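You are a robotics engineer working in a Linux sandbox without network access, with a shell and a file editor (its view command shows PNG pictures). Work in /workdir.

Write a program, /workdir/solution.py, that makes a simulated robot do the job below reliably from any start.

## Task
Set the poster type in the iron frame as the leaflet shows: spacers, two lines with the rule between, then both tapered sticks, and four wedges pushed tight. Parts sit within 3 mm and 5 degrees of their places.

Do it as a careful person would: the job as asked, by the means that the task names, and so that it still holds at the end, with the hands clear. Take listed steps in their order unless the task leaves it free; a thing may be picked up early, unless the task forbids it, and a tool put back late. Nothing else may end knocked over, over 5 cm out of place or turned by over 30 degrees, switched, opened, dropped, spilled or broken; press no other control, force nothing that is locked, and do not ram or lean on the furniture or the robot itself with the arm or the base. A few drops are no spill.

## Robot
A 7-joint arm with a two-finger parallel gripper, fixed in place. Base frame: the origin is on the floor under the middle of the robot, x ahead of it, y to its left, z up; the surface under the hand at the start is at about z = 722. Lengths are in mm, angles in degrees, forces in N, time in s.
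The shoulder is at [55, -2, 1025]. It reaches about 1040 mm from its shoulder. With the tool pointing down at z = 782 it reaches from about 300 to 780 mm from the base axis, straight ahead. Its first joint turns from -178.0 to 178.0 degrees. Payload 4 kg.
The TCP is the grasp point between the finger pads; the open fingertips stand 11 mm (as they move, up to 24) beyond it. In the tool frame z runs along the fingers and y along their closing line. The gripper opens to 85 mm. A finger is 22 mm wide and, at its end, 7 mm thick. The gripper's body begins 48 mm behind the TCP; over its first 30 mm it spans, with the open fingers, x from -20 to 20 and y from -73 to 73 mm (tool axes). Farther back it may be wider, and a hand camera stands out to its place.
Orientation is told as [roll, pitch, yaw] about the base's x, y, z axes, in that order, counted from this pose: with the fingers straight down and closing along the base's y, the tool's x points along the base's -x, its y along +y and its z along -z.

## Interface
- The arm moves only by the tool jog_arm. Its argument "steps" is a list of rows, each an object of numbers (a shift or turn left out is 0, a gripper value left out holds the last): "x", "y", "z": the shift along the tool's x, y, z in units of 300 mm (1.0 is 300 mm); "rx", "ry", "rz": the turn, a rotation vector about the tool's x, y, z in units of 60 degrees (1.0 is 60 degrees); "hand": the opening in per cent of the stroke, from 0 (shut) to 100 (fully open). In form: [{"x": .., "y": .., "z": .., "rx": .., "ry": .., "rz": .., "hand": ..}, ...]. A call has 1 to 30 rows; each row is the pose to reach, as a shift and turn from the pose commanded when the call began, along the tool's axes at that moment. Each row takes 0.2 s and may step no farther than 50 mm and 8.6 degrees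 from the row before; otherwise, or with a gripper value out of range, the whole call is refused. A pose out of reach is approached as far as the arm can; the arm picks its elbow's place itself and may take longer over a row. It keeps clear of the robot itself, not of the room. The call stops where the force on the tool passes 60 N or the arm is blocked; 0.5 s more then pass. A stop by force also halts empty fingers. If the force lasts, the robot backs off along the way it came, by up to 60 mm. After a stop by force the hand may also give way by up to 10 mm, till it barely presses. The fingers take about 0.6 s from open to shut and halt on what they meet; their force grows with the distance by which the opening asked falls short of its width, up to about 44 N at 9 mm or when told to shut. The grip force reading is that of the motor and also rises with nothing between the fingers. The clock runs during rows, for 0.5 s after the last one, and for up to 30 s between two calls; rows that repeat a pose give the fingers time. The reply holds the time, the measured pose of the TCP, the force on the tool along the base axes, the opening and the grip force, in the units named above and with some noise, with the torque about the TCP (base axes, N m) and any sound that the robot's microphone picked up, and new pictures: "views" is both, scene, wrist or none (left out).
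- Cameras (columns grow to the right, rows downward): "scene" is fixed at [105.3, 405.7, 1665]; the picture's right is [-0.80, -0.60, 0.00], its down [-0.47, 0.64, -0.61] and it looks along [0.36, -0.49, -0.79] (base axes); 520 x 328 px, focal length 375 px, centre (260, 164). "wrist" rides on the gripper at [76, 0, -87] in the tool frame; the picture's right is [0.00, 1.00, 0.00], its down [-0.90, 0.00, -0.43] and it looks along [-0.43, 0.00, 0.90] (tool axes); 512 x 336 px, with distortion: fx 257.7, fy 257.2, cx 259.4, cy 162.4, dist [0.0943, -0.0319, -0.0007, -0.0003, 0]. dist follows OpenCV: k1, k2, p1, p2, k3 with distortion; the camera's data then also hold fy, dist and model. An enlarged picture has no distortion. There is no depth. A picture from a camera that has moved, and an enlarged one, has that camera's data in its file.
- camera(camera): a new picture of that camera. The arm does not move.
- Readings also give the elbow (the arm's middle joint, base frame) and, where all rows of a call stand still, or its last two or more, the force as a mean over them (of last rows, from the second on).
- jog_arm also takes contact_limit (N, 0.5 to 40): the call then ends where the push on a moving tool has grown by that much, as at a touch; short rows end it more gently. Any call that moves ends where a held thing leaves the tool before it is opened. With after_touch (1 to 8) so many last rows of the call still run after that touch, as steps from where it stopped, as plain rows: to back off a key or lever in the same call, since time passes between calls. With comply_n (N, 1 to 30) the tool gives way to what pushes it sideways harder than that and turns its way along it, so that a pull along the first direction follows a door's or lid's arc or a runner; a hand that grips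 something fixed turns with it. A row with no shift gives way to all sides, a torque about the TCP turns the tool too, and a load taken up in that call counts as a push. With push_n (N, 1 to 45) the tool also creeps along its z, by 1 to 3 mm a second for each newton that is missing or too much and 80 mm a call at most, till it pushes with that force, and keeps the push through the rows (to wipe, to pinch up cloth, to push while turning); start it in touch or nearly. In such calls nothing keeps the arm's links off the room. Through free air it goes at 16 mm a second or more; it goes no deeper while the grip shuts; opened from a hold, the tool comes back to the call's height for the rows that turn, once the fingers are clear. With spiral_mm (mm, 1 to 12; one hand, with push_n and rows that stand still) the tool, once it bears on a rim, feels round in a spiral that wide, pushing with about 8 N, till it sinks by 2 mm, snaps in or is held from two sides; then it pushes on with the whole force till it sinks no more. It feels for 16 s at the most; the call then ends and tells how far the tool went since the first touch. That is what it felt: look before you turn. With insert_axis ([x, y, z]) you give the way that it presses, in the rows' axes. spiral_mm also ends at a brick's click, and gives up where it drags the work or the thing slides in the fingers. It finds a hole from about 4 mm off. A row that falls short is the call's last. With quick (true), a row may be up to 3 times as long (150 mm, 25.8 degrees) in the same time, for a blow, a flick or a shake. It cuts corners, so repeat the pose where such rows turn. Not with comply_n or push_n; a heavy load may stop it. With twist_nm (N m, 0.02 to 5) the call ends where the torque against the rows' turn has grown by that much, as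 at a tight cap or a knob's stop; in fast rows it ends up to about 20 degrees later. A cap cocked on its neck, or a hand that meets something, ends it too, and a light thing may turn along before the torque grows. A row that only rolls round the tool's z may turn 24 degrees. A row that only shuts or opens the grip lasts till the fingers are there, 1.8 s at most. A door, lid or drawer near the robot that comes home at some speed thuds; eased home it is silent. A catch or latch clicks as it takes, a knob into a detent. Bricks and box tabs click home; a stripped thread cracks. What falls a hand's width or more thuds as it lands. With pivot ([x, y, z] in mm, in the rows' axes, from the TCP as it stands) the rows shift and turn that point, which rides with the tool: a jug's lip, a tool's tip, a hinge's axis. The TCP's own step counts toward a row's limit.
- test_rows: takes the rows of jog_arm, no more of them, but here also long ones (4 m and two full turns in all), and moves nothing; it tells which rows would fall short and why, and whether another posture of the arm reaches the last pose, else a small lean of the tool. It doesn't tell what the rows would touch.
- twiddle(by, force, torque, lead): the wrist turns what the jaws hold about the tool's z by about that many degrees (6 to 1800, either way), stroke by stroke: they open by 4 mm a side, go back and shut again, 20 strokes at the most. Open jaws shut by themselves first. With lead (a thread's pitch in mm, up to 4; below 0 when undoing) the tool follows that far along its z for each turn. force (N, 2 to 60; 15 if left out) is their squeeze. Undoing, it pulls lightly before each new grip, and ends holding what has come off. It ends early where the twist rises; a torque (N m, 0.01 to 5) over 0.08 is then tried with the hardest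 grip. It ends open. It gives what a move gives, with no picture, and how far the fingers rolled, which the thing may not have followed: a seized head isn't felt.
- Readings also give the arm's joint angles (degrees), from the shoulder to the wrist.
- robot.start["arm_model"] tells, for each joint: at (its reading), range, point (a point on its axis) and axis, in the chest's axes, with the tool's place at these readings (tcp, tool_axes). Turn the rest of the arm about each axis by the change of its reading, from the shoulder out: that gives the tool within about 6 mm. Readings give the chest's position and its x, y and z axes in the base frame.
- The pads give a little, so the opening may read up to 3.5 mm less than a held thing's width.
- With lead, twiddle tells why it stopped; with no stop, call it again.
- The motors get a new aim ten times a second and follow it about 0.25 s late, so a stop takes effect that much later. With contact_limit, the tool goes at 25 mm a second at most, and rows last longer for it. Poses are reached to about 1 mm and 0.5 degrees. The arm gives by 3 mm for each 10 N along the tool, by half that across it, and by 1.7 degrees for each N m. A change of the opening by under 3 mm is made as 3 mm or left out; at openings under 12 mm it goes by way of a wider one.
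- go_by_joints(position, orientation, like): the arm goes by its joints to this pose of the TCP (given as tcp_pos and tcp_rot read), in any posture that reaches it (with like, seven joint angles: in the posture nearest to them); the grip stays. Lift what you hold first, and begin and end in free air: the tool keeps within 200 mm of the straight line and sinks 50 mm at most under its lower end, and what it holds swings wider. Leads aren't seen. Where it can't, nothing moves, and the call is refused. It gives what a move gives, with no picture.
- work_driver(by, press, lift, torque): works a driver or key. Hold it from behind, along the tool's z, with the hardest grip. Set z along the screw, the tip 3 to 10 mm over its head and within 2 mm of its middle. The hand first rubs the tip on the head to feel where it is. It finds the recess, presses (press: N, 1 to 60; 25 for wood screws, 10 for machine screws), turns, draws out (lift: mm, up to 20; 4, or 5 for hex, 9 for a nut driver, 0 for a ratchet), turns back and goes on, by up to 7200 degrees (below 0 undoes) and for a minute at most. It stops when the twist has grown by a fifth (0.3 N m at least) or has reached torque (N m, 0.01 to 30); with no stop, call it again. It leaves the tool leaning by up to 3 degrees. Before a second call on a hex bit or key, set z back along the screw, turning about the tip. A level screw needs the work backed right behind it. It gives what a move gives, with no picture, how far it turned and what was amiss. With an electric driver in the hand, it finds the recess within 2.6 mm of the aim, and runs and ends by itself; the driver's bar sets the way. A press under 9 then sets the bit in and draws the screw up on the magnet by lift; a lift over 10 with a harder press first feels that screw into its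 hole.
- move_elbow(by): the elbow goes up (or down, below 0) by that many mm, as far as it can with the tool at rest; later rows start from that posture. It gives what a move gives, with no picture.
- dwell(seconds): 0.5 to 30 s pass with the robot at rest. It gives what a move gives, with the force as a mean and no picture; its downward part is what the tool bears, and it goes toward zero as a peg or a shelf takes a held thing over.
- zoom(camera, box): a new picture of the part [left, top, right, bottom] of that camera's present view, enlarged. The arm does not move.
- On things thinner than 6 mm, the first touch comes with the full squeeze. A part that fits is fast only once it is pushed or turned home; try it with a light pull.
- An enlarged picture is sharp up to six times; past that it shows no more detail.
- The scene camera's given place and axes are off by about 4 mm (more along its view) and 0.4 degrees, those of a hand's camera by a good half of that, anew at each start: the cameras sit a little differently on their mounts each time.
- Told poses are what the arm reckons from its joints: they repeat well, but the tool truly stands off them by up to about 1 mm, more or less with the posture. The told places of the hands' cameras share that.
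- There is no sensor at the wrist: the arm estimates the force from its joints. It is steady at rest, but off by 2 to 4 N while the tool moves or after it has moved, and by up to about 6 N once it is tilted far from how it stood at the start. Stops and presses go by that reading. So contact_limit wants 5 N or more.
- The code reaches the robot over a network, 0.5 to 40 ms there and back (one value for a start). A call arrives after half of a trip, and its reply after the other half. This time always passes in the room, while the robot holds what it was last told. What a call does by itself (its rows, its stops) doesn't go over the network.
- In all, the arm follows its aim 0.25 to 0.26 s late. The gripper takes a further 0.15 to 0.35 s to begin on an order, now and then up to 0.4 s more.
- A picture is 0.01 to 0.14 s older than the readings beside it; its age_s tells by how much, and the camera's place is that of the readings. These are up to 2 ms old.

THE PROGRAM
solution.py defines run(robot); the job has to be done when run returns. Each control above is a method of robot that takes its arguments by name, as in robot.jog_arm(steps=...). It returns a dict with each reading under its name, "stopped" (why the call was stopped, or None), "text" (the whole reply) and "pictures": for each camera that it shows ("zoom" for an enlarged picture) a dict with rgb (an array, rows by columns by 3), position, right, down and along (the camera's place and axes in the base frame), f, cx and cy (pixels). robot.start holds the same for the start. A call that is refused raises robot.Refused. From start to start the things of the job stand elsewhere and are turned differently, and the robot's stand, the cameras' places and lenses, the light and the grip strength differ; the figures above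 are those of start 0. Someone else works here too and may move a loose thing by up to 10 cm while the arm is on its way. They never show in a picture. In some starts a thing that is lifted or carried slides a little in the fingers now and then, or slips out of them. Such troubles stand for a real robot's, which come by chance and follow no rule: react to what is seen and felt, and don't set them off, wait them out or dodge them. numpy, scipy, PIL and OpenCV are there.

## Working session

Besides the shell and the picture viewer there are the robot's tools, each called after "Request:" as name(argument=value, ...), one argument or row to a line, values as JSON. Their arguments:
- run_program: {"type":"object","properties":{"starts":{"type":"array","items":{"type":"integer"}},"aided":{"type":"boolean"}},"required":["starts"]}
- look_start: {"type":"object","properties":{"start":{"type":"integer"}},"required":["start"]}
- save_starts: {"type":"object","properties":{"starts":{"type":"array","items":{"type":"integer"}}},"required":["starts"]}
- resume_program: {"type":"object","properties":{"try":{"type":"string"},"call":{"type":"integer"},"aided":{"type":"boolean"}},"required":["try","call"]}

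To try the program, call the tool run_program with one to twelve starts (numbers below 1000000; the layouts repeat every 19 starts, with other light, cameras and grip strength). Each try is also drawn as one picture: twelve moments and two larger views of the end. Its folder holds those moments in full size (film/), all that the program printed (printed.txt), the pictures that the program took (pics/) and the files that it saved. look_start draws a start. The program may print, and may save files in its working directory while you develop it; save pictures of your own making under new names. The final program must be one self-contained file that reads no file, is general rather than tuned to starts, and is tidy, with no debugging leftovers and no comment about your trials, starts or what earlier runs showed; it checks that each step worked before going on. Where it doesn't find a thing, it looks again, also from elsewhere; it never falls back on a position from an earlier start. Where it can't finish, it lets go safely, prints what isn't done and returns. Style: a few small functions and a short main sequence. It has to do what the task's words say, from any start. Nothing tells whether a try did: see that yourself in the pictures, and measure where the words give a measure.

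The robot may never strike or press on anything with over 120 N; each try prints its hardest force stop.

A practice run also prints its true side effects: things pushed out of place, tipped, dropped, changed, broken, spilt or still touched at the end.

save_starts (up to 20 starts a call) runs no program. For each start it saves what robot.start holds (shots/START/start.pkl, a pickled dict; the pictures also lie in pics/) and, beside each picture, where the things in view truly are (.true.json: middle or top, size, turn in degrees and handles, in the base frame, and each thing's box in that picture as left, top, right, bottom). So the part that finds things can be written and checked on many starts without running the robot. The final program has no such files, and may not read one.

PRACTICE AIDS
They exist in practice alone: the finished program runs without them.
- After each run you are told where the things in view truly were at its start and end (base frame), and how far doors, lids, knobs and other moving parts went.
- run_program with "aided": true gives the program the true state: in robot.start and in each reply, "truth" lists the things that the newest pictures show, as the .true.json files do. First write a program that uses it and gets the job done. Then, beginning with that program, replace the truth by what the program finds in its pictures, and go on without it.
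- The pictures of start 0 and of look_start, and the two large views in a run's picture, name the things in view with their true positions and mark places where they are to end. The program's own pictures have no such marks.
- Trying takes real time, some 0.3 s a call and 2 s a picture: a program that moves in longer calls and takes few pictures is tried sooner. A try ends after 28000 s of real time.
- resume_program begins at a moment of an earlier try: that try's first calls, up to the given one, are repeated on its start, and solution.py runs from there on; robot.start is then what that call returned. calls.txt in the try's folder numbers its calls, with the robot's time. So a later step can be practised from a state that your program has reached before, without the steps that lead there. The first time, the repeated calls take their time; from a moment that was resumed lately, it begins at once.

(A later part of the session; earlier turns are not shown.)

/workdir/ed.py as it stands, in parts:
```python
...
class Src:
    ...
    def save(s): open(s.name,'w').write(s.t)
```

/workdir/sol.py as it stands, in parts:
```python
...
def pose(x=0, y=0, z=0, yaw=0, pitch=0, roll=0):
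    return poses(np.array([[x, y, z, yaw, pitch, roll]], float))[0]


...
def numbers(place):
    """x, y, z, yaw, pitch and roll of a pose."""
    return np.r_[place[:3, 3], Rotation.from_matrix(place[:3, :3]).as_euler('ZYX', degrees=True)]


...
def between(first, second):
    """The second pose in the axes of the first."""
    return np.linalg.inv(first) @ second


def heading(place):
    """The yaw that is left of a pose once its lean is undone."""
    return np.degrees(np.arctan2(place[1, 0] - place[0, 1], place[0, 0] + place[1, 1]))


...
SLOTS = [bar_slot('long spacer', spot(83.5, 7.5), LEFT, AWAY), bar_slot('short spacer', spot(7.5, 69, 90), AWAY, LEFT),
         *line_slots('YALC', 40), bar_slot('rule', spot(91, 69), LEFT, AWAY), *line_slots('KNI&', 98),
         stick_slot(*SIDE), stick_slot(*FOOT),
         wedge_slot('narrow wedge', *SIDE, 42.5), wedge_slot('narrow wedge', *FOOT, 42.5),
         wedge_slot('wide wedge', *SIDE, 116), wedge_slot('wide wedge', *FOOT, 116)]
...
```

View /workdir/v/end025_0.png

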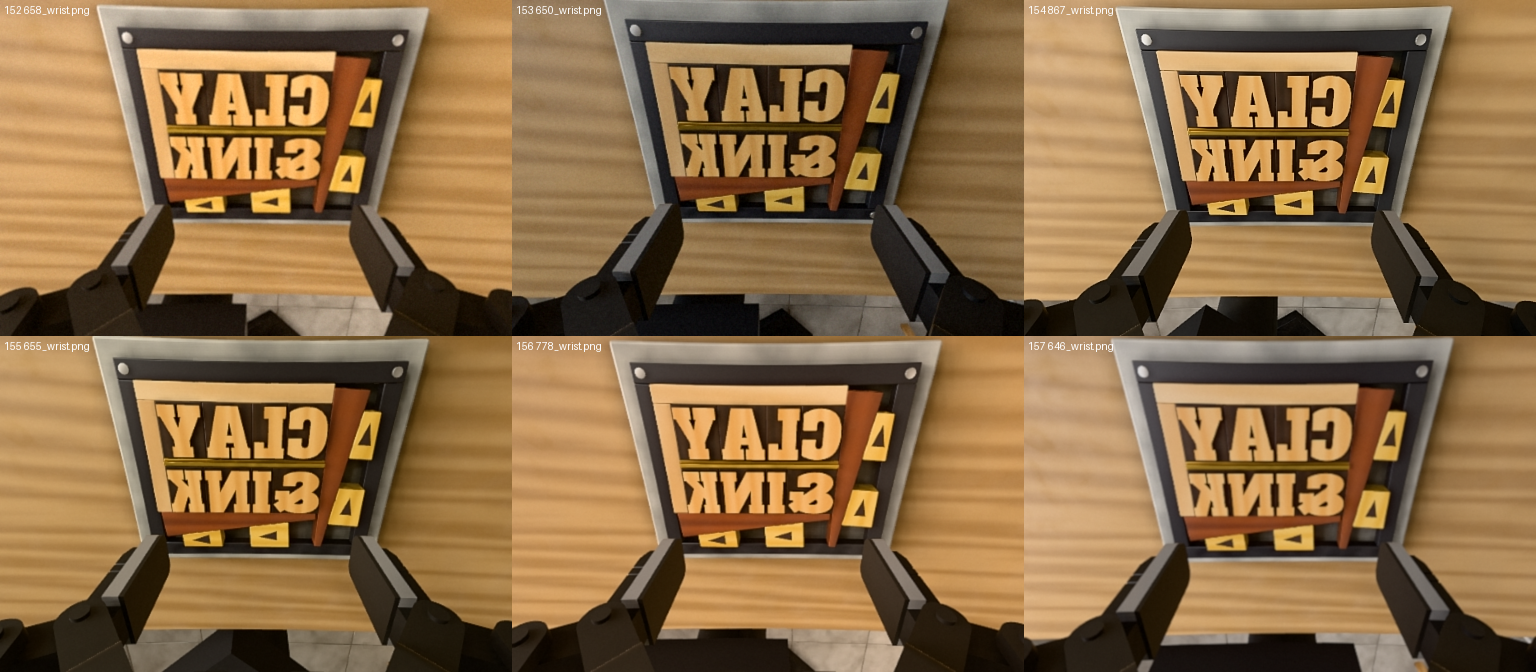

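View /workdir/v/end025_1.png

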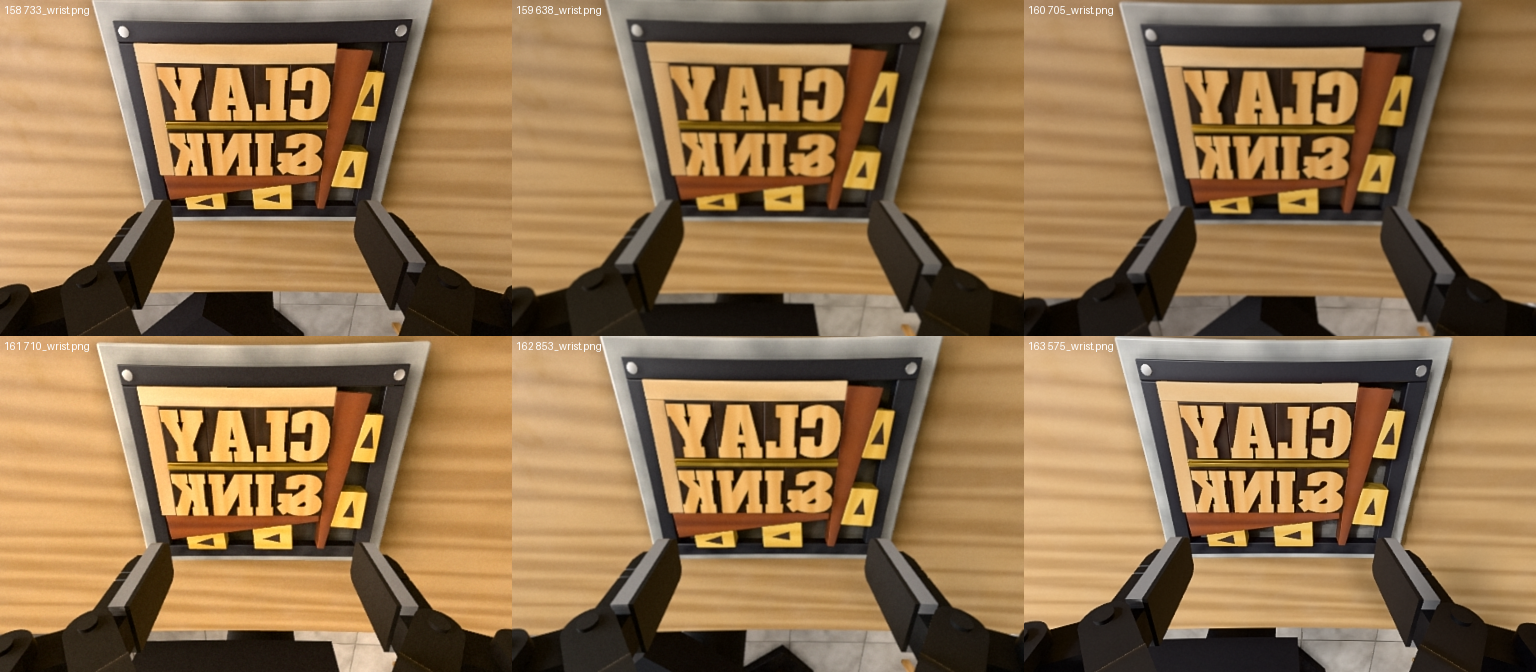

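Request:
run_program(
  starts=[164,165,166,167,168,169,170],
)

```text
start 164: the program ran to its end; ended at 1106 s after 611 calls; force stops 0; side effects: none; picture: runs/026_start164/film.png
truly, at the start (base frame, mm): long spacer middle [754.0, 211.0, 731.0], turned -46.0 degrees; short spacer middle [212.0, 290.0, 731.0], turned -75.0 degrees; letter c block middle [280.0, 670.0, 734.0], turned -114.0 degrees; letter l block middle [331.0, 468.0, 734.0], turned -152.0 degrees; letter a block middle [302.0, 240.0, 734.0], turned 89.0 degrees; letter y block middle [80.0, 551.0, 734.0], turned -139.0 degrees; ampersand block middle [239.0, 458.0, 734.0], turned 123.0 degrees; letter i block middle [199.0, 518.0, 734.0], turned -136.0 degrees; letter n block middle [120.0, 406.0, 734.0], turned 58.0 degrees; letter k block middle [340.0, 620.0, 734.0], turned 58.0 degrees; brass rule middle [707.0, 171.0, 734.0], turned -47.0 degrees; tapered stick middle [653.0, 153.0, 731.0], turned -41.0 degrees; tapered stick middle [631.0, 68.0, 731.0], turned 126.0 degrees; wide wedge middle [406.0, 150.0, 731.0], turned 53.0 degrees; wide wedge middle [481.0, 42.0, 731.0], turned 67.0 degrees; narrow wedge middle [522.0, -20.0, 731.0], turned 49.0 degrees
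truly, at the end (base frame, mm): long spacer middle [508.0, 393.0, 756.0], turned -45.0 degrees; short spacer middle [411.0, 404.0, 756.0], turned -135.0 degrees; letter c block middle [531.0, 325.0, 758.0], turned -45.0 degrees; letter l block middle [507.0, 349.0, 758.0], turned -45.0 degrees; letter a block middle [480.0, 376.0, 758.0], turned -45.0 degrees; letter y block middle [451.0, 405.0, 758.0], turned -45.0 degrees; ampersand block middle [486.0, 288.0, 758.0], turned -45.0 degrees; letter i block middle [461.0, 313.0, 758.0], turned -45.0 degrees; letter n block middle [438.0, 336.0, 758.0], turned -45.0 degrees; letter k block middle [409.0, 365.0, 758.0], turned -45.0 degrees; brass rule middle [470.0, 345.0, 758.0], turned -45.0 degrees; tapered stick middle [421.0, 305.0, 756.0], turned -41.0 degrees; tapered stick middle [519.0, 273.0, 756.0], turned -139.0 degrees; wide wedge middle [430.0, 268.0, 756.0], turned 139.0 degrees; wide wedge middle [510.0, 237.0, 756.0], turned 41.0 degrees; narrow wedge middle [566.0, 285.0, 756.0], turned 41.0 degrees
stick: the grip missed
done

start 165: the program ran to its end; ended at 1328 s after 703 calls; force stops 0; side effects: none; picture: runs/026_start165/film.png
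truly, at the start (base frame, mm): long spacer middle [669.0, 359.0, 731.0], turned -35.0 degrees; short spacer middle [160.0, 482.0, 731.0], turned 18.0 degrees; letter c block middle [93.0, 654.0, 734.0], turned 20.0 degrees; letter l block middle [353.0, 707.0, 734.0], turned 23.0 degrees; letter a block middle [203.0, 600.0, 734.0], turned 144.0 degrees; letter y block middle [129.0, 852.0, 734.0], turned -149.0 degrees; ampersand block middle [247.0, 741.0, 734.0], turned 23.0 degrees; letter i block middle [1.0, 676.0, 734.0], turned 25.0 degrees; letter n block middle [234.0, 355.0, 734.0], turned 157.0 degrees; letter k block middle [73.0, 556.0, 734.0], turned -67.0 degrees; brass rule middle [642.0, 289.0, 734.0], turned -39.0 degrees; tapered stick middle [585.0, 269.0, 731.0], turned -47.0 degrees; tapered stick middle [550.0, 208.0, 731.0], turned 133.0 degrees; wide wedge middle [378.0, 213.0, 731.0], turned 68.0 degrees; wide wedge middle [476.0, 191.0, 731.0], turned 17.0 degrees; narrow wedge middle [503.0, 114.0, 731.0], turned 72.0 degrees
truly, at the end (base frame, mm): long spacer middle [438.0, 535.0, 756.0], turned 135.0 degrees; short spacer middle [340.0, 545.0, 756.0], turned 45.0 degrees; letter c block middle [460.0, 466.0, 758.0], turned -45.0 degrees; letter l block middle [436.0, 491.0, 758.0], turned -45.0 degrees; letter a block middle [410.0, 517.0, 758.0], turned -45.0 degrees; letter y block middle [380.0, 546.0, 758.0], turned -45.0 degrees; ampersand block middle [415.0, 429.0, 758.0], turned -45.0 degrees; letter i block middle [391.0, 454.0, 758.0], turned -45.0 degrees; letter n block middle [367.0, 478.0, 758.0], turned -45.0 degrees; letter k block middle [338.0, 507.0, 758.0], turned -45.0 degrees; brass rule middle [399.0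, 486.0, 758.0], turned 135.0 degrees; tapered stick middle [350.0, 446.0, 755.0], turned -41.0 degrees; tapered stick middle [448.0, 414.0, 756.0], turned -139.0 degrees; wide wedge middle [439.0, 377.0, 756.0], turned 41.0 degrees; wide wedge middle [359.0, 409.0, 756.0], turned 139.0 degrees; narrow wedge middle [495.0, 426.0, 756.0], turned 41.0 degrees
K: the grip missed
done

start 166: the program ran to its end; ended at 1315 s after 715 calls; force stops 0; side effects: none; picture: runs/026_start166/film.png
truly, at the start (base frame, mm): long spacer middle [767.0, 248.0, 731.0], turned -39.0 degrees; short spacer middle [250.0, 501.0, 731.0], turned -44.0 degrees; letter c block middle [117.0, 675.0, 734.0], turned -91.0 degrees; letter l block middle [376.0, 174.0, 734.0], turned -128.0 degrees; letter a block middle [403.0, 538.0, 734.0], turned 128.0 degrees; letter y block middle [355.0, 704.0, 734.0], turned -30.0 degrees; ampersand block middle [195.0, 612.0, 734.0], turned -142.0 degrees; letter i block middle [306.0, 804.0, 734.0], turned -19.0 degrees; letter n block middle [291.0, 291.0, 734.0], turned -68.0 degrees; letter k block middle [173.0, 420.0, 734.0], turned -137.0 degrees; brass rule middle [727.0, 220.0, 734.0], turned -35.0 degrees; tapered stick middle [693.0, 174.0, 731.0], turned -49.0 degrees; tapered stick middle [653.0, 107.0, 731.0], turned 141.0 degrees; wide wedge middle [515.0, 116.0, 731.0], turned 55.0 degrees; wide wedge middle [554.0, 69.0, 731.0], turned 56.0 degrees; narrow wedge middle [553.0, -10.0, 731.0], turned 55.0 degrees
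truly, at the end (base frame, mm): long spacer middle [544.0, 429.0, 756.0], turned -45.0 degrees; short spacer middle [447.0, 439.0, 756.0], turned -135.0 degrees; letter c block middle [566.0, 360.0, 758.0], turned -45.0 degrees; letter l block middle [542.0, 385.0, 758.0], turned -45.0 degrees; letter a block middle [516.0, 411.0, 758.0], turned -45.0 degrees; letter y block middle [486.0, 440.0, 758.0], turned -45.0 degrees; ampersand block middle [521.0, 323.0, 758.0], turned -45.0 degrees; letter i block middle [497.0, 348.0, 758.0], turned -45.0 degrees; letter n block middle [473.0, 372.0, 758.0], turned -45.0 degrees; letter k block middle [444.0, 401.0, 758.0], turned -45.0 degrees; brass rule middle [505.0, 380.0, 758.0], turned -45.0 degrees; tapered stick middle [456.0, 340.0, 756.0], turned -41.0 degrees; tapered stick middle [554.0, 308.0, 756.0], turned -139.0 degrees; wide wedge middle [465.0, 304.0, 756.0], turned 139.0 degrees; wide wedge middle [546.0, 272.0, 756.0], turned 41.0 degrees; narrow wedge middle [601.0, 320.0, 756.0], turned 41.0 degrees
Y: stopped in row 6: the held thing left the tool; the commanded pose is now the measured one
stick: stopped in row 5: the held thing left the tool; the commanded pose is now the measured one
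done

start 167: the program ran to its end; ended at 1171 s after 663 calls; force stops 0; side effects: none; picture: runs/026_start167/film.png
truly, at the start (base frame, mm): long spacer middle [606.0, -294.0, 731.0], turned -91.0 degrees; short spacer middle [479.0, 230.0, 731.0], turned -85.0 degrees; letter c block middle [574.0, 375.0, 734.0], turned 172.0 degrees; letter l block middle [671.0, 158.0, 734.0], turned -50.0 degrees; letter a block middle [551.0, 191.0, 734.0], turned -28.0 degrees; letter y block middle [425.0, 492.0, 734.0], turned -101.0 degrees; ampersand block middle [682.0, 377.0, 734.0], turned 56.0 degrees; letter i block middle [371.0, 395.0, 734.0], turned -173.0 degrees; letter n block middle [333.0, 38.0, 734.0], turned -136.0 degrees; letter k block middle [410.0, 310.0, 734.0], turned 54.0 degrees; brass rule middle [555.0, -290.0, 734.0], turned -88.0 degrees; tapered stick middle [513.0, -246.0, 731.0], turned -88.0 degrees; tapered stick middle [449.0, -297.0, 731.0], turned 79.0 degrees; wide wedge middle [291.0, -57.0, 731.0], turned 0.0 degrees; wide wedge middle [323.0, -244.0, 731.0], turned -20.0 degrees; narrow wedge middle [382.0, -250.0, 731.0], turned 92.0 degrees
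truly, at the end (base frame, mm): long spacer middle [588.0, 18.0, 756.0], turned 90.0 degrees; short spacer middle [526.0, 94.0, 756.0], turned 180.0 degrees; letter c block middle [555.0, -46.0, 758.0], turned -90.0 degrees; letter l block middle [555.0, -11.0, 758.0], turned -90.0 degrees; letter a block middle [555.0, 25.0, 758.0], turned -90.0 degrees; letter y block middle [555.0, 67.0, 758.0], turned -90.0 degrees; ampersand block middle [497.0, -40.0, 758.0], turned -90.0 degrees; letter i block middle [497.0, -5.0, 758.0], turned -90.0 degrees; letter n block middle [497.0, 28.0, 758.0], turned -90.0 degrees; letter k block middle [497.0, 69.0, 758.0], turned -90.0 degrees; brass rule middle [526.0, 11.0, 758.0], turned 90.0 degrees; tapered stick middle [463.0, 17.0, 755.0], turned -86.0 degrees; tapered stick middle [511.0, -74.0, 756.0], turned 176.0 degrees; wide wedge middle [443.0, -15.0, 756.0], turned 94.0 degrees; wide wedge middle [479.0, -94.0, 756.0], turned -4.0 degrees; narrow wedge middle [552.0, -99.0, 756.0], turned -4.0 degrees
N: stopped in row 5: the held thing left the tool; the commanded pose is now the measured one
done

start 168: the program ran to its end; ended at 1151 s after 635 calls; force stops 0; side effects: none; picture: runs/026_start168/film.png
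truly, at the start (base frame, mm): long spacer middle [736.0, 281.0, 731.0], turned -52.0 degrees; short spacer middle [247.0, 337.0, 731.0], turned -81.0 degrees; letter c block middle [301.0, 634.0, 734.0], turned 138.0 degrees; letter l block middle [128.0, 590.0, 734.0], turned 98.0 degrees; letter a block middle [315.0, 522.0, 734.0], turned -84.0 degrees; letter y block middle [450.0, 757.0, 734.0], turned 61.0 degrees; ampersand block middle [323.0, 756.0, 734.0], turned 141.0 degrees; letter i block middle [212.0, 449.0, 734.0], turned -107.0 degrees; letter n block middle [30.0, 582.0, 734.0], turned -28.0 degrees; letter k block middle [196.0, 647.0, 734.0], turned -133.0 degrees; brass rule middle [702.0, 252.0, 734.0], turned -45.0 degrees; tapered stick middle [682.0, 197.0, 731.0], turned -34.0 degrees; tapered stick middle [612.0, 166.0, 731.0], turned 133.0 degrees; wide wedge middle [464.0, 145.0, 731.0], turned 1.0 degrees; wide wedge middle [524.0, 79.0, 731.0], turned 46.0 degrees; narrow wedge middle [585.0, 77.0, 731.0], turned 48.0 degrees
truly, at the end (base frame, mm): long spacer middle [508.0, 464.0, 756.0], turned 135.0 degrees; short spacer middle [411.0, 474.0, 756.0], turned -135.0 degrees; letter c block middle [531.0, 396.0, 758.0], turned -45.0 degrees; letter l block middle [507.0, 420.0, 758.0], turned -45.0 degrees; letter a block middle [480.0, 446.0, 758.0], turned -45.0 degrees; letter y block middle [451.0, 475.0, 758.0], turned -45.0 degrees; ampersand block middle [486.0, 359.0, 758.0], turned -45.0 degrees; letter i block middle [461.0, 383.0, 758.0], turned -45.0 degrees; letter n block middle [438.0, 407.0, 758.0], turned -45.0 degrees; letter k block middle [409.0, 436.0, 758.0], turned -45.0 degrees; brass rule middle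 [470.0, 415.0, 758.0], turned -45.0 degrees; tapered stick middle [421.0, 375.0, 756.0], turned -41.0 degrees; tapered stick middle [519.0, 344.0, 756.0], turned -139.0 degrees; wide wedge middle [430.0, 338.0, 756.0], turned 139.0 degrees; wide wedge middle [511.0, 307.0, 756.0], turned 41.0 degrees; narrow wedge middle [566.0, 356.0, 756.0], turned 41.0 degrees
done

start 169: the program ran to its end; ended at 1027 s after 581 calls; force stops 0; side effects: none; picture: runs/026_start169/film.png
truly, at the start (base frame, mm): long spacer middle [631.0, -263.0, 731.0], turned -64.0 degrees; short spacer middle [361.0, 238.0, 731.0], turned 51.0 degrees; letter c block middle [458.0, 332.0, 734.0], turned -7.0 degrees; letter l block middle [526.0, 426.0, 734.0], turned 2.0 degrees; letter a block middle [629.0, 331.0, 734.0], turned -70.0 degrees; letter y block middle [749.0, 415.0, 734.0], turned 87.0 degrees; ampersand block middle [593.0, 502.0, 734.0], turned -79.0 degrees; letter i block middle [295.0, 397.0, 734.0], turned 166.0 degrees; letter n block middle [339.0, 76.0, 734.0], turned -146.0 degrees; letter k block middle [386.0, 406.0, 734.0], turned 169.0 degrees; brass rule middle [562.0, -211.0, 734.0], turned -93.0 degrees; tapered stick middle [517.0, -245.0, 731.0], turned -92.0 degrees; tapered stick middle [445.0, -224.0, 731.0], turned 88.0 degrees; wide wedge middle [344.0, -87.0, 731.0], turned 28.0 degrees; wide wedge middle [335.0, -211.0, 731.0], turned -38.0 degrees; narrow wedge middle [390.0, -270.0, 731.0], turned 96.0 degrees
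truly, at the end (base frame, mm): long spacer middle [588.0, 68.0, 756.0], turned 90.0 degrees; short spacer middle [526.0, 144.0, 756.0], turned 0.0 degrees; letter c block middle [555.0, 4.0, 758.0], turned -90.0 degrees; letter l block middle [555.0, 39.0, 758.0], turned -90.0 degrees; letter a block middle [555.0, 76.0, 758.0], turned -90.0 degrees; letter y block middle [555.0, 117.0, 758.0], turned -90.0 degrees; ampersand block middle [497.0, 10.0, 758.0], turned -90.0 degrees; letter i block middle [497.0, 45.0, 758.0], turned -90.0 degrees; letter n block middle [497.0, 78.0, 758.0], turned -90.0 degrees; letter k block middle [497.0, 119.0, 758.0], turned -90.0 degrees; brass rule middle [526.0, 61.0, 758.0], turned 90.0 degrees; tapered stick middle [463.0, 68.0, 756.0], turned -86.0 degrees; tapered stick middle [510.0, -24.0, 756.0], turned 176.0 degrees; wide wedge middle [478.0, -44.0, 756.0], turned -4.0 degrees; wide wedge middle [443.0, 36.0, 756.0], turned 94.0 degrees; narrow wedge middle [438.0, 109.0, 756.0], turned 94.0 degrees
done

start 170: the program ran to its end; ended at 1166 s after 644 calls; force stops 0; side effects: none; picture: runs/026_start170/film.png
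truly, at the start (base frame, mm): long spacer middle [711.0, 295.0, 731.0], turned -62.0 degrees; short spacer middle [219.0, 510.0, 731.0], turned -35.0 degrees; letter c block middle [133.0, 429.0, 734.0], turned 31.0 degrees; letter l block middle [200.0, 629.0, 734.0], turned -28.0 degrees; letter a block middle [109.0, 530.0, 734.0], turned -133.0 degrees; letter y block middle [280.0, 302.0, 734.0], turned -103.0 degrees; ampersand block middle [339.0, 616.0, 734.0], turned -127.0 degrees; letter i block middle [414.0, 806.0, 734.0], turned -137.0 degrees; letter n block middle [128.0, 778.0, 734.0], turned -141.0 degrees; letter k block middle [13.0, 543.0, 734.0], turned -140.0 degrees; brass rule middle [662.0, 270.0, 734.0], turned -45.0 degrees; tapered stick middle [620.0, 233.0, 731.0], turned -45.0 degrees; tapered stick middle [598.0, 175.0, 731.0], turned 135.0 degrees; wide wedge middle [443.0, 206.0, 731.0], turned 38.0 degrees; wide wedge middle [403.0, 151.0, 731.0], turned 32.0 degrees; narrow wedge middle [501.0, 159.0, 731.0], turned 55.0 degrees
truly, at the end (base frame, mm): long spacer middle [473.0, 499.0, 756.0], turned 135.0 degrees; short spacer middle [376.0, 510.0, 756.0], turned -135.0 degrees; letter c block middle [496.0, 431.0, 758.0], turned -45.0 degrees; letter l block middle [471.0, 455.0, 758.0], turned -45.0 degrees; letter a block middle [445.0, 482.0, 758.0], turned -45.0 degrees; letter y block middle [416.0, 511.0, 758.0], turned -45.0 degrees; ampersand block middle [451.0, 394.0, 758.0], turned -45.0 degrees; letter i block middle [426.0, 419.0, 758.0], turned -45.0 degrees; letter n block middle [402.0, 442.0, 758.0], turned -45.0 degrees; letter k block middle [373.0, 471.0, 758.0], turned -45.0 degrees; brass rule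 middle [435.0, 451.0, 758.0], turned -45.0 degrees; tapered stick middle [385.0, 411.0, 756.0], turned -41.0 degrees; tapered stick middle [484.0, 379.0, 756.0], turned -139.0 degrees; wide wedge middle [475.0, 343.0, 756.0], turned 41.0 degrees; wide wedge middle [394.0, 374.0, 756.0], turned 139.0 degrees; narrow wedge middle [338.0, 423.0, 756.0], turned 139.0 degrees
rule: a finger met something
done
```

```bash
cd /workdir && python3 - <<'E'
from PIL import Image, ImageDraw
import glob
ims=[]
for s in range(164,171):
    fs=sorted(glob.glob(f'runs/026_start{s}/pics/*_wrist.png'), key=lambda f:int(f.split('/')[-1].split('_')[0]))
    im=Image.open(fs[-1]).convert('RGB')
    ImageDraw.Draw(im).text((4,4),str(s)+' '+fs[-1].split('/')[-1],fill=(255,255,255))
    ims.append(im)
W,H=ims[0].size
M=Image.new('RGB',(W*3,H*3))
for i,im in enumerate(ims): M.paste(im,((i%3)*W,(i//3)*H))
M.save('v/end026.png')
E
sed -n 1,130p solution.py; cat t_ev.py | head -60
```

```text
"""Sets the poster type in the iron frame and locks it with the sticks and wedges.

Lengths are in mm and angles in degrees. A pose is a 4 x 4 matrix in the base frame. A part's pose is that of the
middle of its foot. The hand's pose has z up along the fingers and y along their closing line; its camera sits at -x.
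"""
import itertools
from collections import Counter
from contextlib import suppress
from copy import copy
from dataclasses import dataclass
from functools import cache

import cv2
import numpy as np
from scipy.optimize import least_squares
from scipy.spatial import ConvexHull
from scipy.spatial.transform import Rotation


# ---------------------------------------------------------------- geometry

LEFT, AWAY, UP = np.diag([-1.0, 1, 1])
QUARTER_TURNS = np.tile(np.eye(4), (24, 1, 1))
QUARTER_TURNS[:, :3, :3] = Rotation.create_group('O').as_matrix().round()


def pose(x=0, y=0, z=0, yaw=0, pitch=0, roll=0):
    return poses(np.array([[x, y, z, yaw, pitch, roll]], float))[0]


def poses(rows):
    result = np.tile(np.eye(4), (len(rows), 1, 1))
    result[:, :3, :3] = Rotation.from_euler('ZYX', rows[:, 3:], degrees=True).as_matrix()
    result[:, :3, 3] = rows[:, :3]
    return result


def numbers(place):
    """x, y, z, yaw, pitch and roll of a pose."""
    return np.r_[place[:3, 3], Rotation.from_matrix(place[:3, :3]).as_euler('ZYX', degrees=True)]


def apply(place, points):
    return np.asarray(points, float) @ place[..., :3, :3].swapaxes(-1, -2) + place[..., None, :3, 3]


def between(first, second):
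    """The second pose in the axes of the first."""
    return np.linalg.inv(first) @ second


def heading(place):
    """The yaw that is left of a pose once its lean is undone."""
    return np.degrees(np.arctan2(place[1, 0] - place[0, 1], place[0, 0] + place[1, 1]))


def lean(place):
    """The turn about a level axis that takes the upright to a pose's z, as a rotation vector."""
    return Rotation.from_matrix((place @ pose(yaw=-heading(place)))[:3, :3]).as_rotvec(degrees=True)


def tilt(place):
    return np.degrees(np.arccos(np.clip(place[2, 2], -1, 1)))


def shifted(place, shift):
    return pose(*shift) @ place


def apart(first, second):
    return np.linalg.norm(first[:3, 3] - second[:3, 3])


def alike(first, second, distance=12, angle=12):
    turn = Rotation.from_matrix(between(first, second)[:3, :3]).magnitude()
    return apart(first, second) < distance and np.degrees(turn) < angle


def taper(length, wide, narrow):
    """Outline along x, with the narrow end at +x."""
    return np.array([[-length, -wide], [length, -narrow], [length, narrow], [-length, wide]]) / 2


def box(length, width):
    return taper(length, width, width)


def circle(radius, x=0, y=0):
    angles = np.radians(np.arange(0, 360, 15))
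    return np.c_[x + radius * np.cos(angles), y + radius * np.sin(angles)]


def rim(outline, z, gap=2.0, least=1):
    """Points along an outline at height z, each with the normal to the right of its way."""
    rows = []
    for start, way in zip(outline, np.roll(outline, -1, 0) - outline):
        length = np.linalg.norm(way)
        count = max(least, round(length / gap))
        rows += [[*start + way * (i + 1) / (count + 1), z, way[1] / length, -way[0] / length, 0] for i in range(count)]
    return rows


def clearance(points, things):
    """Distance of each point from the nearest of the (shape, pose) pairs; under 0 inside one."""
    gaps = [(apply(np.linalg.inv(place), points) @ shape.faces[:, :3].T + shape.faces[:, 3]).max(-1)
            for shape, place in things]
    return np.min(gaps + [np.full(np.shape(points)[:-1], 1e3)], 0)


# ---------------------------------------------------------------- the things

class Shape:
    """What a thing looks like from above.

    patches: (outlines, shade) pairs, painted in turn; channel: the mix of log red, green and blue that they refer to;
    faint: contrast in that channel that counts as noise; marks: outlines with the brighter side on their left.
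    """

    def __init__(self, outline, height, patches, channel, faint, yaws, marks=(), plain=True):
        self.outline, self.height, self.patches = outline, height, patches
        self.channel, self.faint, self.yaws = channel, faint, yaws
        if outline is not None:
            self.corners = np.array([[x, y, z] for z in (0, height) for x, y in outline])
            self.faces = ConvexHull(self.corners).equations
        edges = [row + [1] for mark in marks for row in rim(mark, height)]
        edges += [row + [0] for z in (height, 0) if plain for row in rim(outline, z, 4.0, 14)]
        self.edges = np.array(edges)


def letter(width, face):
from common import *
def final(run):
    d=load(run); F=d['frame']; T={}
    for p in d['pics'][-1:]:
        for q in p['truth'] or []:
            k=kind(q['name'])
            if k not in SHAPES: continue
            pl=between(F,tpose(q)); i=min((i for i,s in enumerate(SLOTS) if s.kind==k),key=lambda i:apart(SLOTS[i].home,pl))
            T[i]=(pl[:3,3]-SLOTS[i].home[:3,3],(heading(between(SLOTS[i].home,pl))+(90 if k in STRIPS+('I',) else 180))%(180 if k in STRIPS+('I',) else 360)-(90 if k in STRIPS+('I',) else 180),q['tilt'])
    return T
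for run in sorted(glob.glob('runs/'+sys.argv[1]+'*')):
    T=final(run[5:]); off=np.median([T[i][0] for i in T if i<11],0)
    print(run[5:],len(T),'off',off.round(1),'type max %.1f'%max(np.linalg.norm(T[i][0]-off) for i in T if i<11),'locks',*['%d:%.1f'%(i,np.linalg.norm(T[i][0]-off)) for i in sorted(T) if i>10],'yaw %.1f'%max(abs(v[1]) for v in T.values()),'tilt',max(v[2] for v in T.values()))
```

View /workdir/v/end026.png

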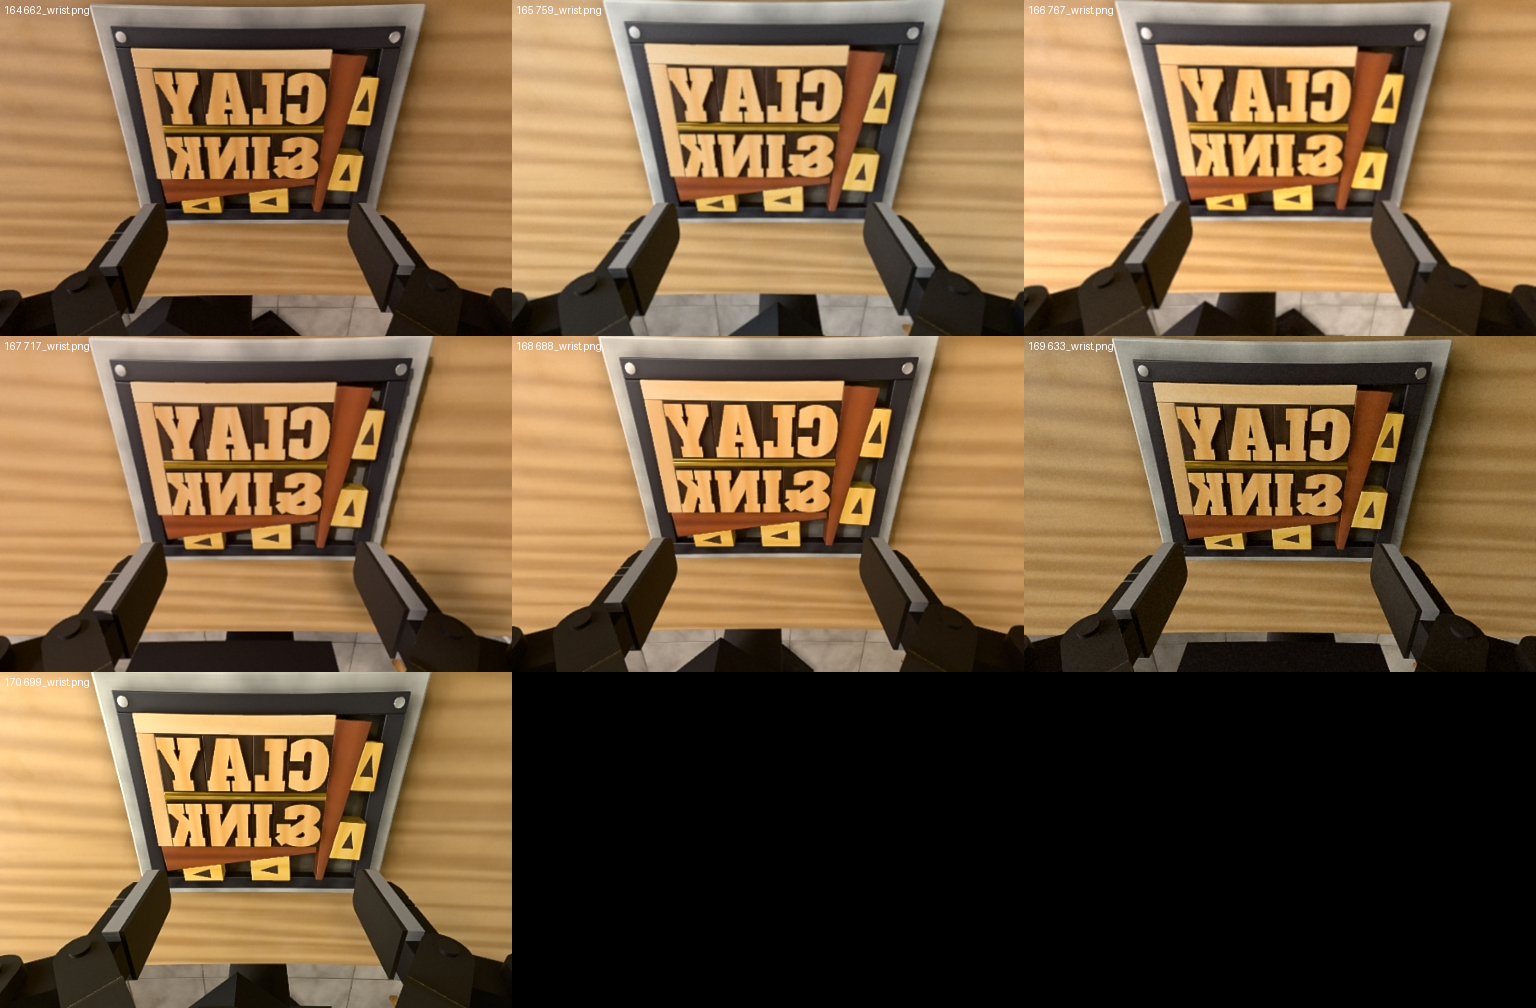

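```bash
cd /workdir && cat > t_end026.py <<'E'
import numpy as np, sol
from sol import *
# order: long, short, C, L, A, Y, &, I, N, K, rule, stick, stick, wide, wide, narrow  (x, y, yaw)
D={
164:"508 393 -45;411 404 -135;531 325 -45;507 349 -45;480 376 -45;451 405 -45;486 288 -45;461 313 -45;438 336 -45;409 365 -45;470 345 -45;421 305 -41;519 273 -139;430 268 139;510 237 41;566 285 41",
165:"438 535 135;340 545 45;460 466 -45;436 491 -45;410 517 -45;380 546 -45;415 429 -45;391 454 -45;367 478 -45;338 507 -45;399 486 135;350 446 -41;448 414 -139;439 377 41;359 409 139;495 426 41",
166:"544 429 -45;447 439 -135;566 360 -45;542 385 -45;516 411 -45;486 440 -45;521 323 -45;497 348 -45;473 372 -45;444 401 -45;505 380 -45;456 340 -41;554 308 -139;465 304 139;546 272 41;601 320 41",
167:"588 18 90;526 94 180;555 -46 -90;555 -11 -90;555 25 -90;555 67 -90;497 -40 -90;497 -5 -90;497 28 -90;497 69 -90;526 11 90;463 17 -86;511 -74 176;443 -15 94;479 -94 -4;552 -99 -4",
168:"508 464 135;411 474 -135;531 396 -45;507 420 -45;480 446 -45;451 475 -45;486 359 -45;461 383 -45;438 407 -45;409 436 -45;470 415 -45;421 375 -41;519 344 -139;430 338 139;511 307 41;566 356 41",
169:"588 68 90;526 144 0;555 4 -90;555 39 -90;555 76 -90;555 117 -90;497 10 -90;497 45 -90;497 78 -90;497 119 -90;526 61 90;463 68 -86;510 -24 176;478 -44 -4;443 36 94;438 109 94",
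170:"473 499 135;376 510 -135;496 431 -45;471 455 -45;445 482 -45;416 511 -45;451 394 -45;426 419 -45;402 442 -45;373 471 -45;435 451 -45;385 411 -41;484 379 -139;475 343 41;394 374 139;338 423 139"}
for s in SLOTS: print(s.kind, numbers(s.home)[[0,1,3]].round(1))
kinds=['long spacer','short spacer','C','L','A','Y','&','I','N','K','rule','stick','stick','wide wedge','wide wedge','narrow wedge']
print(sorted({s.kind for s in SLOTS}))
for st,txt in D.items():
    P=np.array([r.split() for r in txt.split(';')],float)
    home={s.kind:s.home for s in SLOTS}
    yaw=P[2,2]-heading(home['C'])
    R=pose(yaw=yaw)
    org=np.mean([P[i,:2]-(R@home[k])[:2,3] for i,k in enumerate(kinds[:11])],0)
    F=pose(*org,0,yaw); out=[];ang=[]
    for k,p in zip(kinds,P):
        pl=between(F,pose(p[0],p[1],0,p[2]))
        s=min((s for s in SLOTS if s.kind==k),key=lambda s:np.linalg.norm(s.home[:2,3]-pl[:2,3]))
        out.append(np.linalg.norm(s.home[:2,3]-pl[:2,3]))
        m=180 if k in('long spacer','short spacer','rule') else 360
        ang.append(abs((heading(between(s.home,pl))+m/2)%m-m/2))
    print(st,'frame',org.round(1),round(yaw),'type %.1f'%max(out[:11]),'locks',np.round(out[11:],1),'yaw %.1f'%max(ang))
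E
python3 t_end026.py; cmp sol.py solution.py && cmp solution.py runs/026_start170/solution.py && echo same; grep -nE "open\(|pickle|truth|imwrite|\.save" solution.py; cat runs/02[56]_*/printed.txt | sort | uniq -c
```

```text
long spacer [-21.5  75.5   0. ]
short spacer [-97.5  14.   90. ]
Y [-70.  43.   0.]
A [-28.5  43.    0. ]
L [ 8.5 43.   0. ]
C [43. 43.  0.]
rule [-14.  14.   0.]
K [-72. -15.   0.]
N [-31. -15.   0.]
I [  2.5 -15.    0. ]
& [ 37.5 -15.    0. ]
stick [ 71.2  -0.4 -94.1]
stick [-21.6 -49.2   4.1]
narrow wedge [96.  38.5 85.9]
narrow wedge [ -60.5  -74.  -175.9]
wide wedge [ 90.5 -35.   85.9]
wide wedge [  13.   -68.5 -175.9]
['&', 'A', 'C', 'I', 'K', 'L', 'N', 'Y', 'long spacer', 'narrow wedge', 'rule', 'short spacer', 'stick', 'wide wedge']
164 frame [470.1 325. ] -45 type 0.7 locks [1.1 1.8 1.1 1.  1. ] yaw 0.1
165 frame [399.4 466.3] -45 type 0.4 locks [1.1 2.3 0.7 1.2 0.6] yaw 0.1
166 frame [505.5 360.3] -45 type 0.6 locks [1.  2.4 1.8 1.3 0.5] yaw 0.1
167 frame [512.  -3.] -90 type 0.7 locks [1.6 0.7 1.1 2.  1.5] yaw 0.1
168 frame [470.1 395.5] -45 type 0.6 locks [1.4 1.5 0.9 1.6 1.4] yaw 0.1
169 frame [512.   47.1] -90 type 0.7 locks [0.7 1.7 1.1 2.  1.4] yaw 0.1
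170 frame [434.9 431. ] -45 type 0.6 locks [0.5 1.7 1.2 1.7 2.3] yaw 0.1
same
      1 C: stopped in row 4: the held thing left the tool; the commanded pose is now the measured one
      1 K: the grip missed
      1 N: stopped in row 5: the held thing left the tool; the commanded pose is now the measured one
      1 Y: it was not found where it can be taken
      1 Y: stopped in row 6: the held thing left the tool; the commanded pose is now the measured one
     19 done
      2 long spacer: a finger met something
      1 narrow wedge: stopped in row 10: the held thing left the tool; the commanded pose is now the measured one
      1 narrow wedge: stopped in row 4: the held thing left the tool; the commanded pose is now the measured one
      1 narrow wedge: stopped in row 5: the held thing left the tool; the commanded pose is now the measured one
      1 rule: a finger met something
      1 stick: it was not found where it can be taken
      2 stick: stopped in row 5: the held thing left the tool; the commanded pose is now the measured one
      1 stick: the grip missed
      1 wide wedge: stopped in row 6: the held thing left the tool; the commanded pose is now the measured one
```

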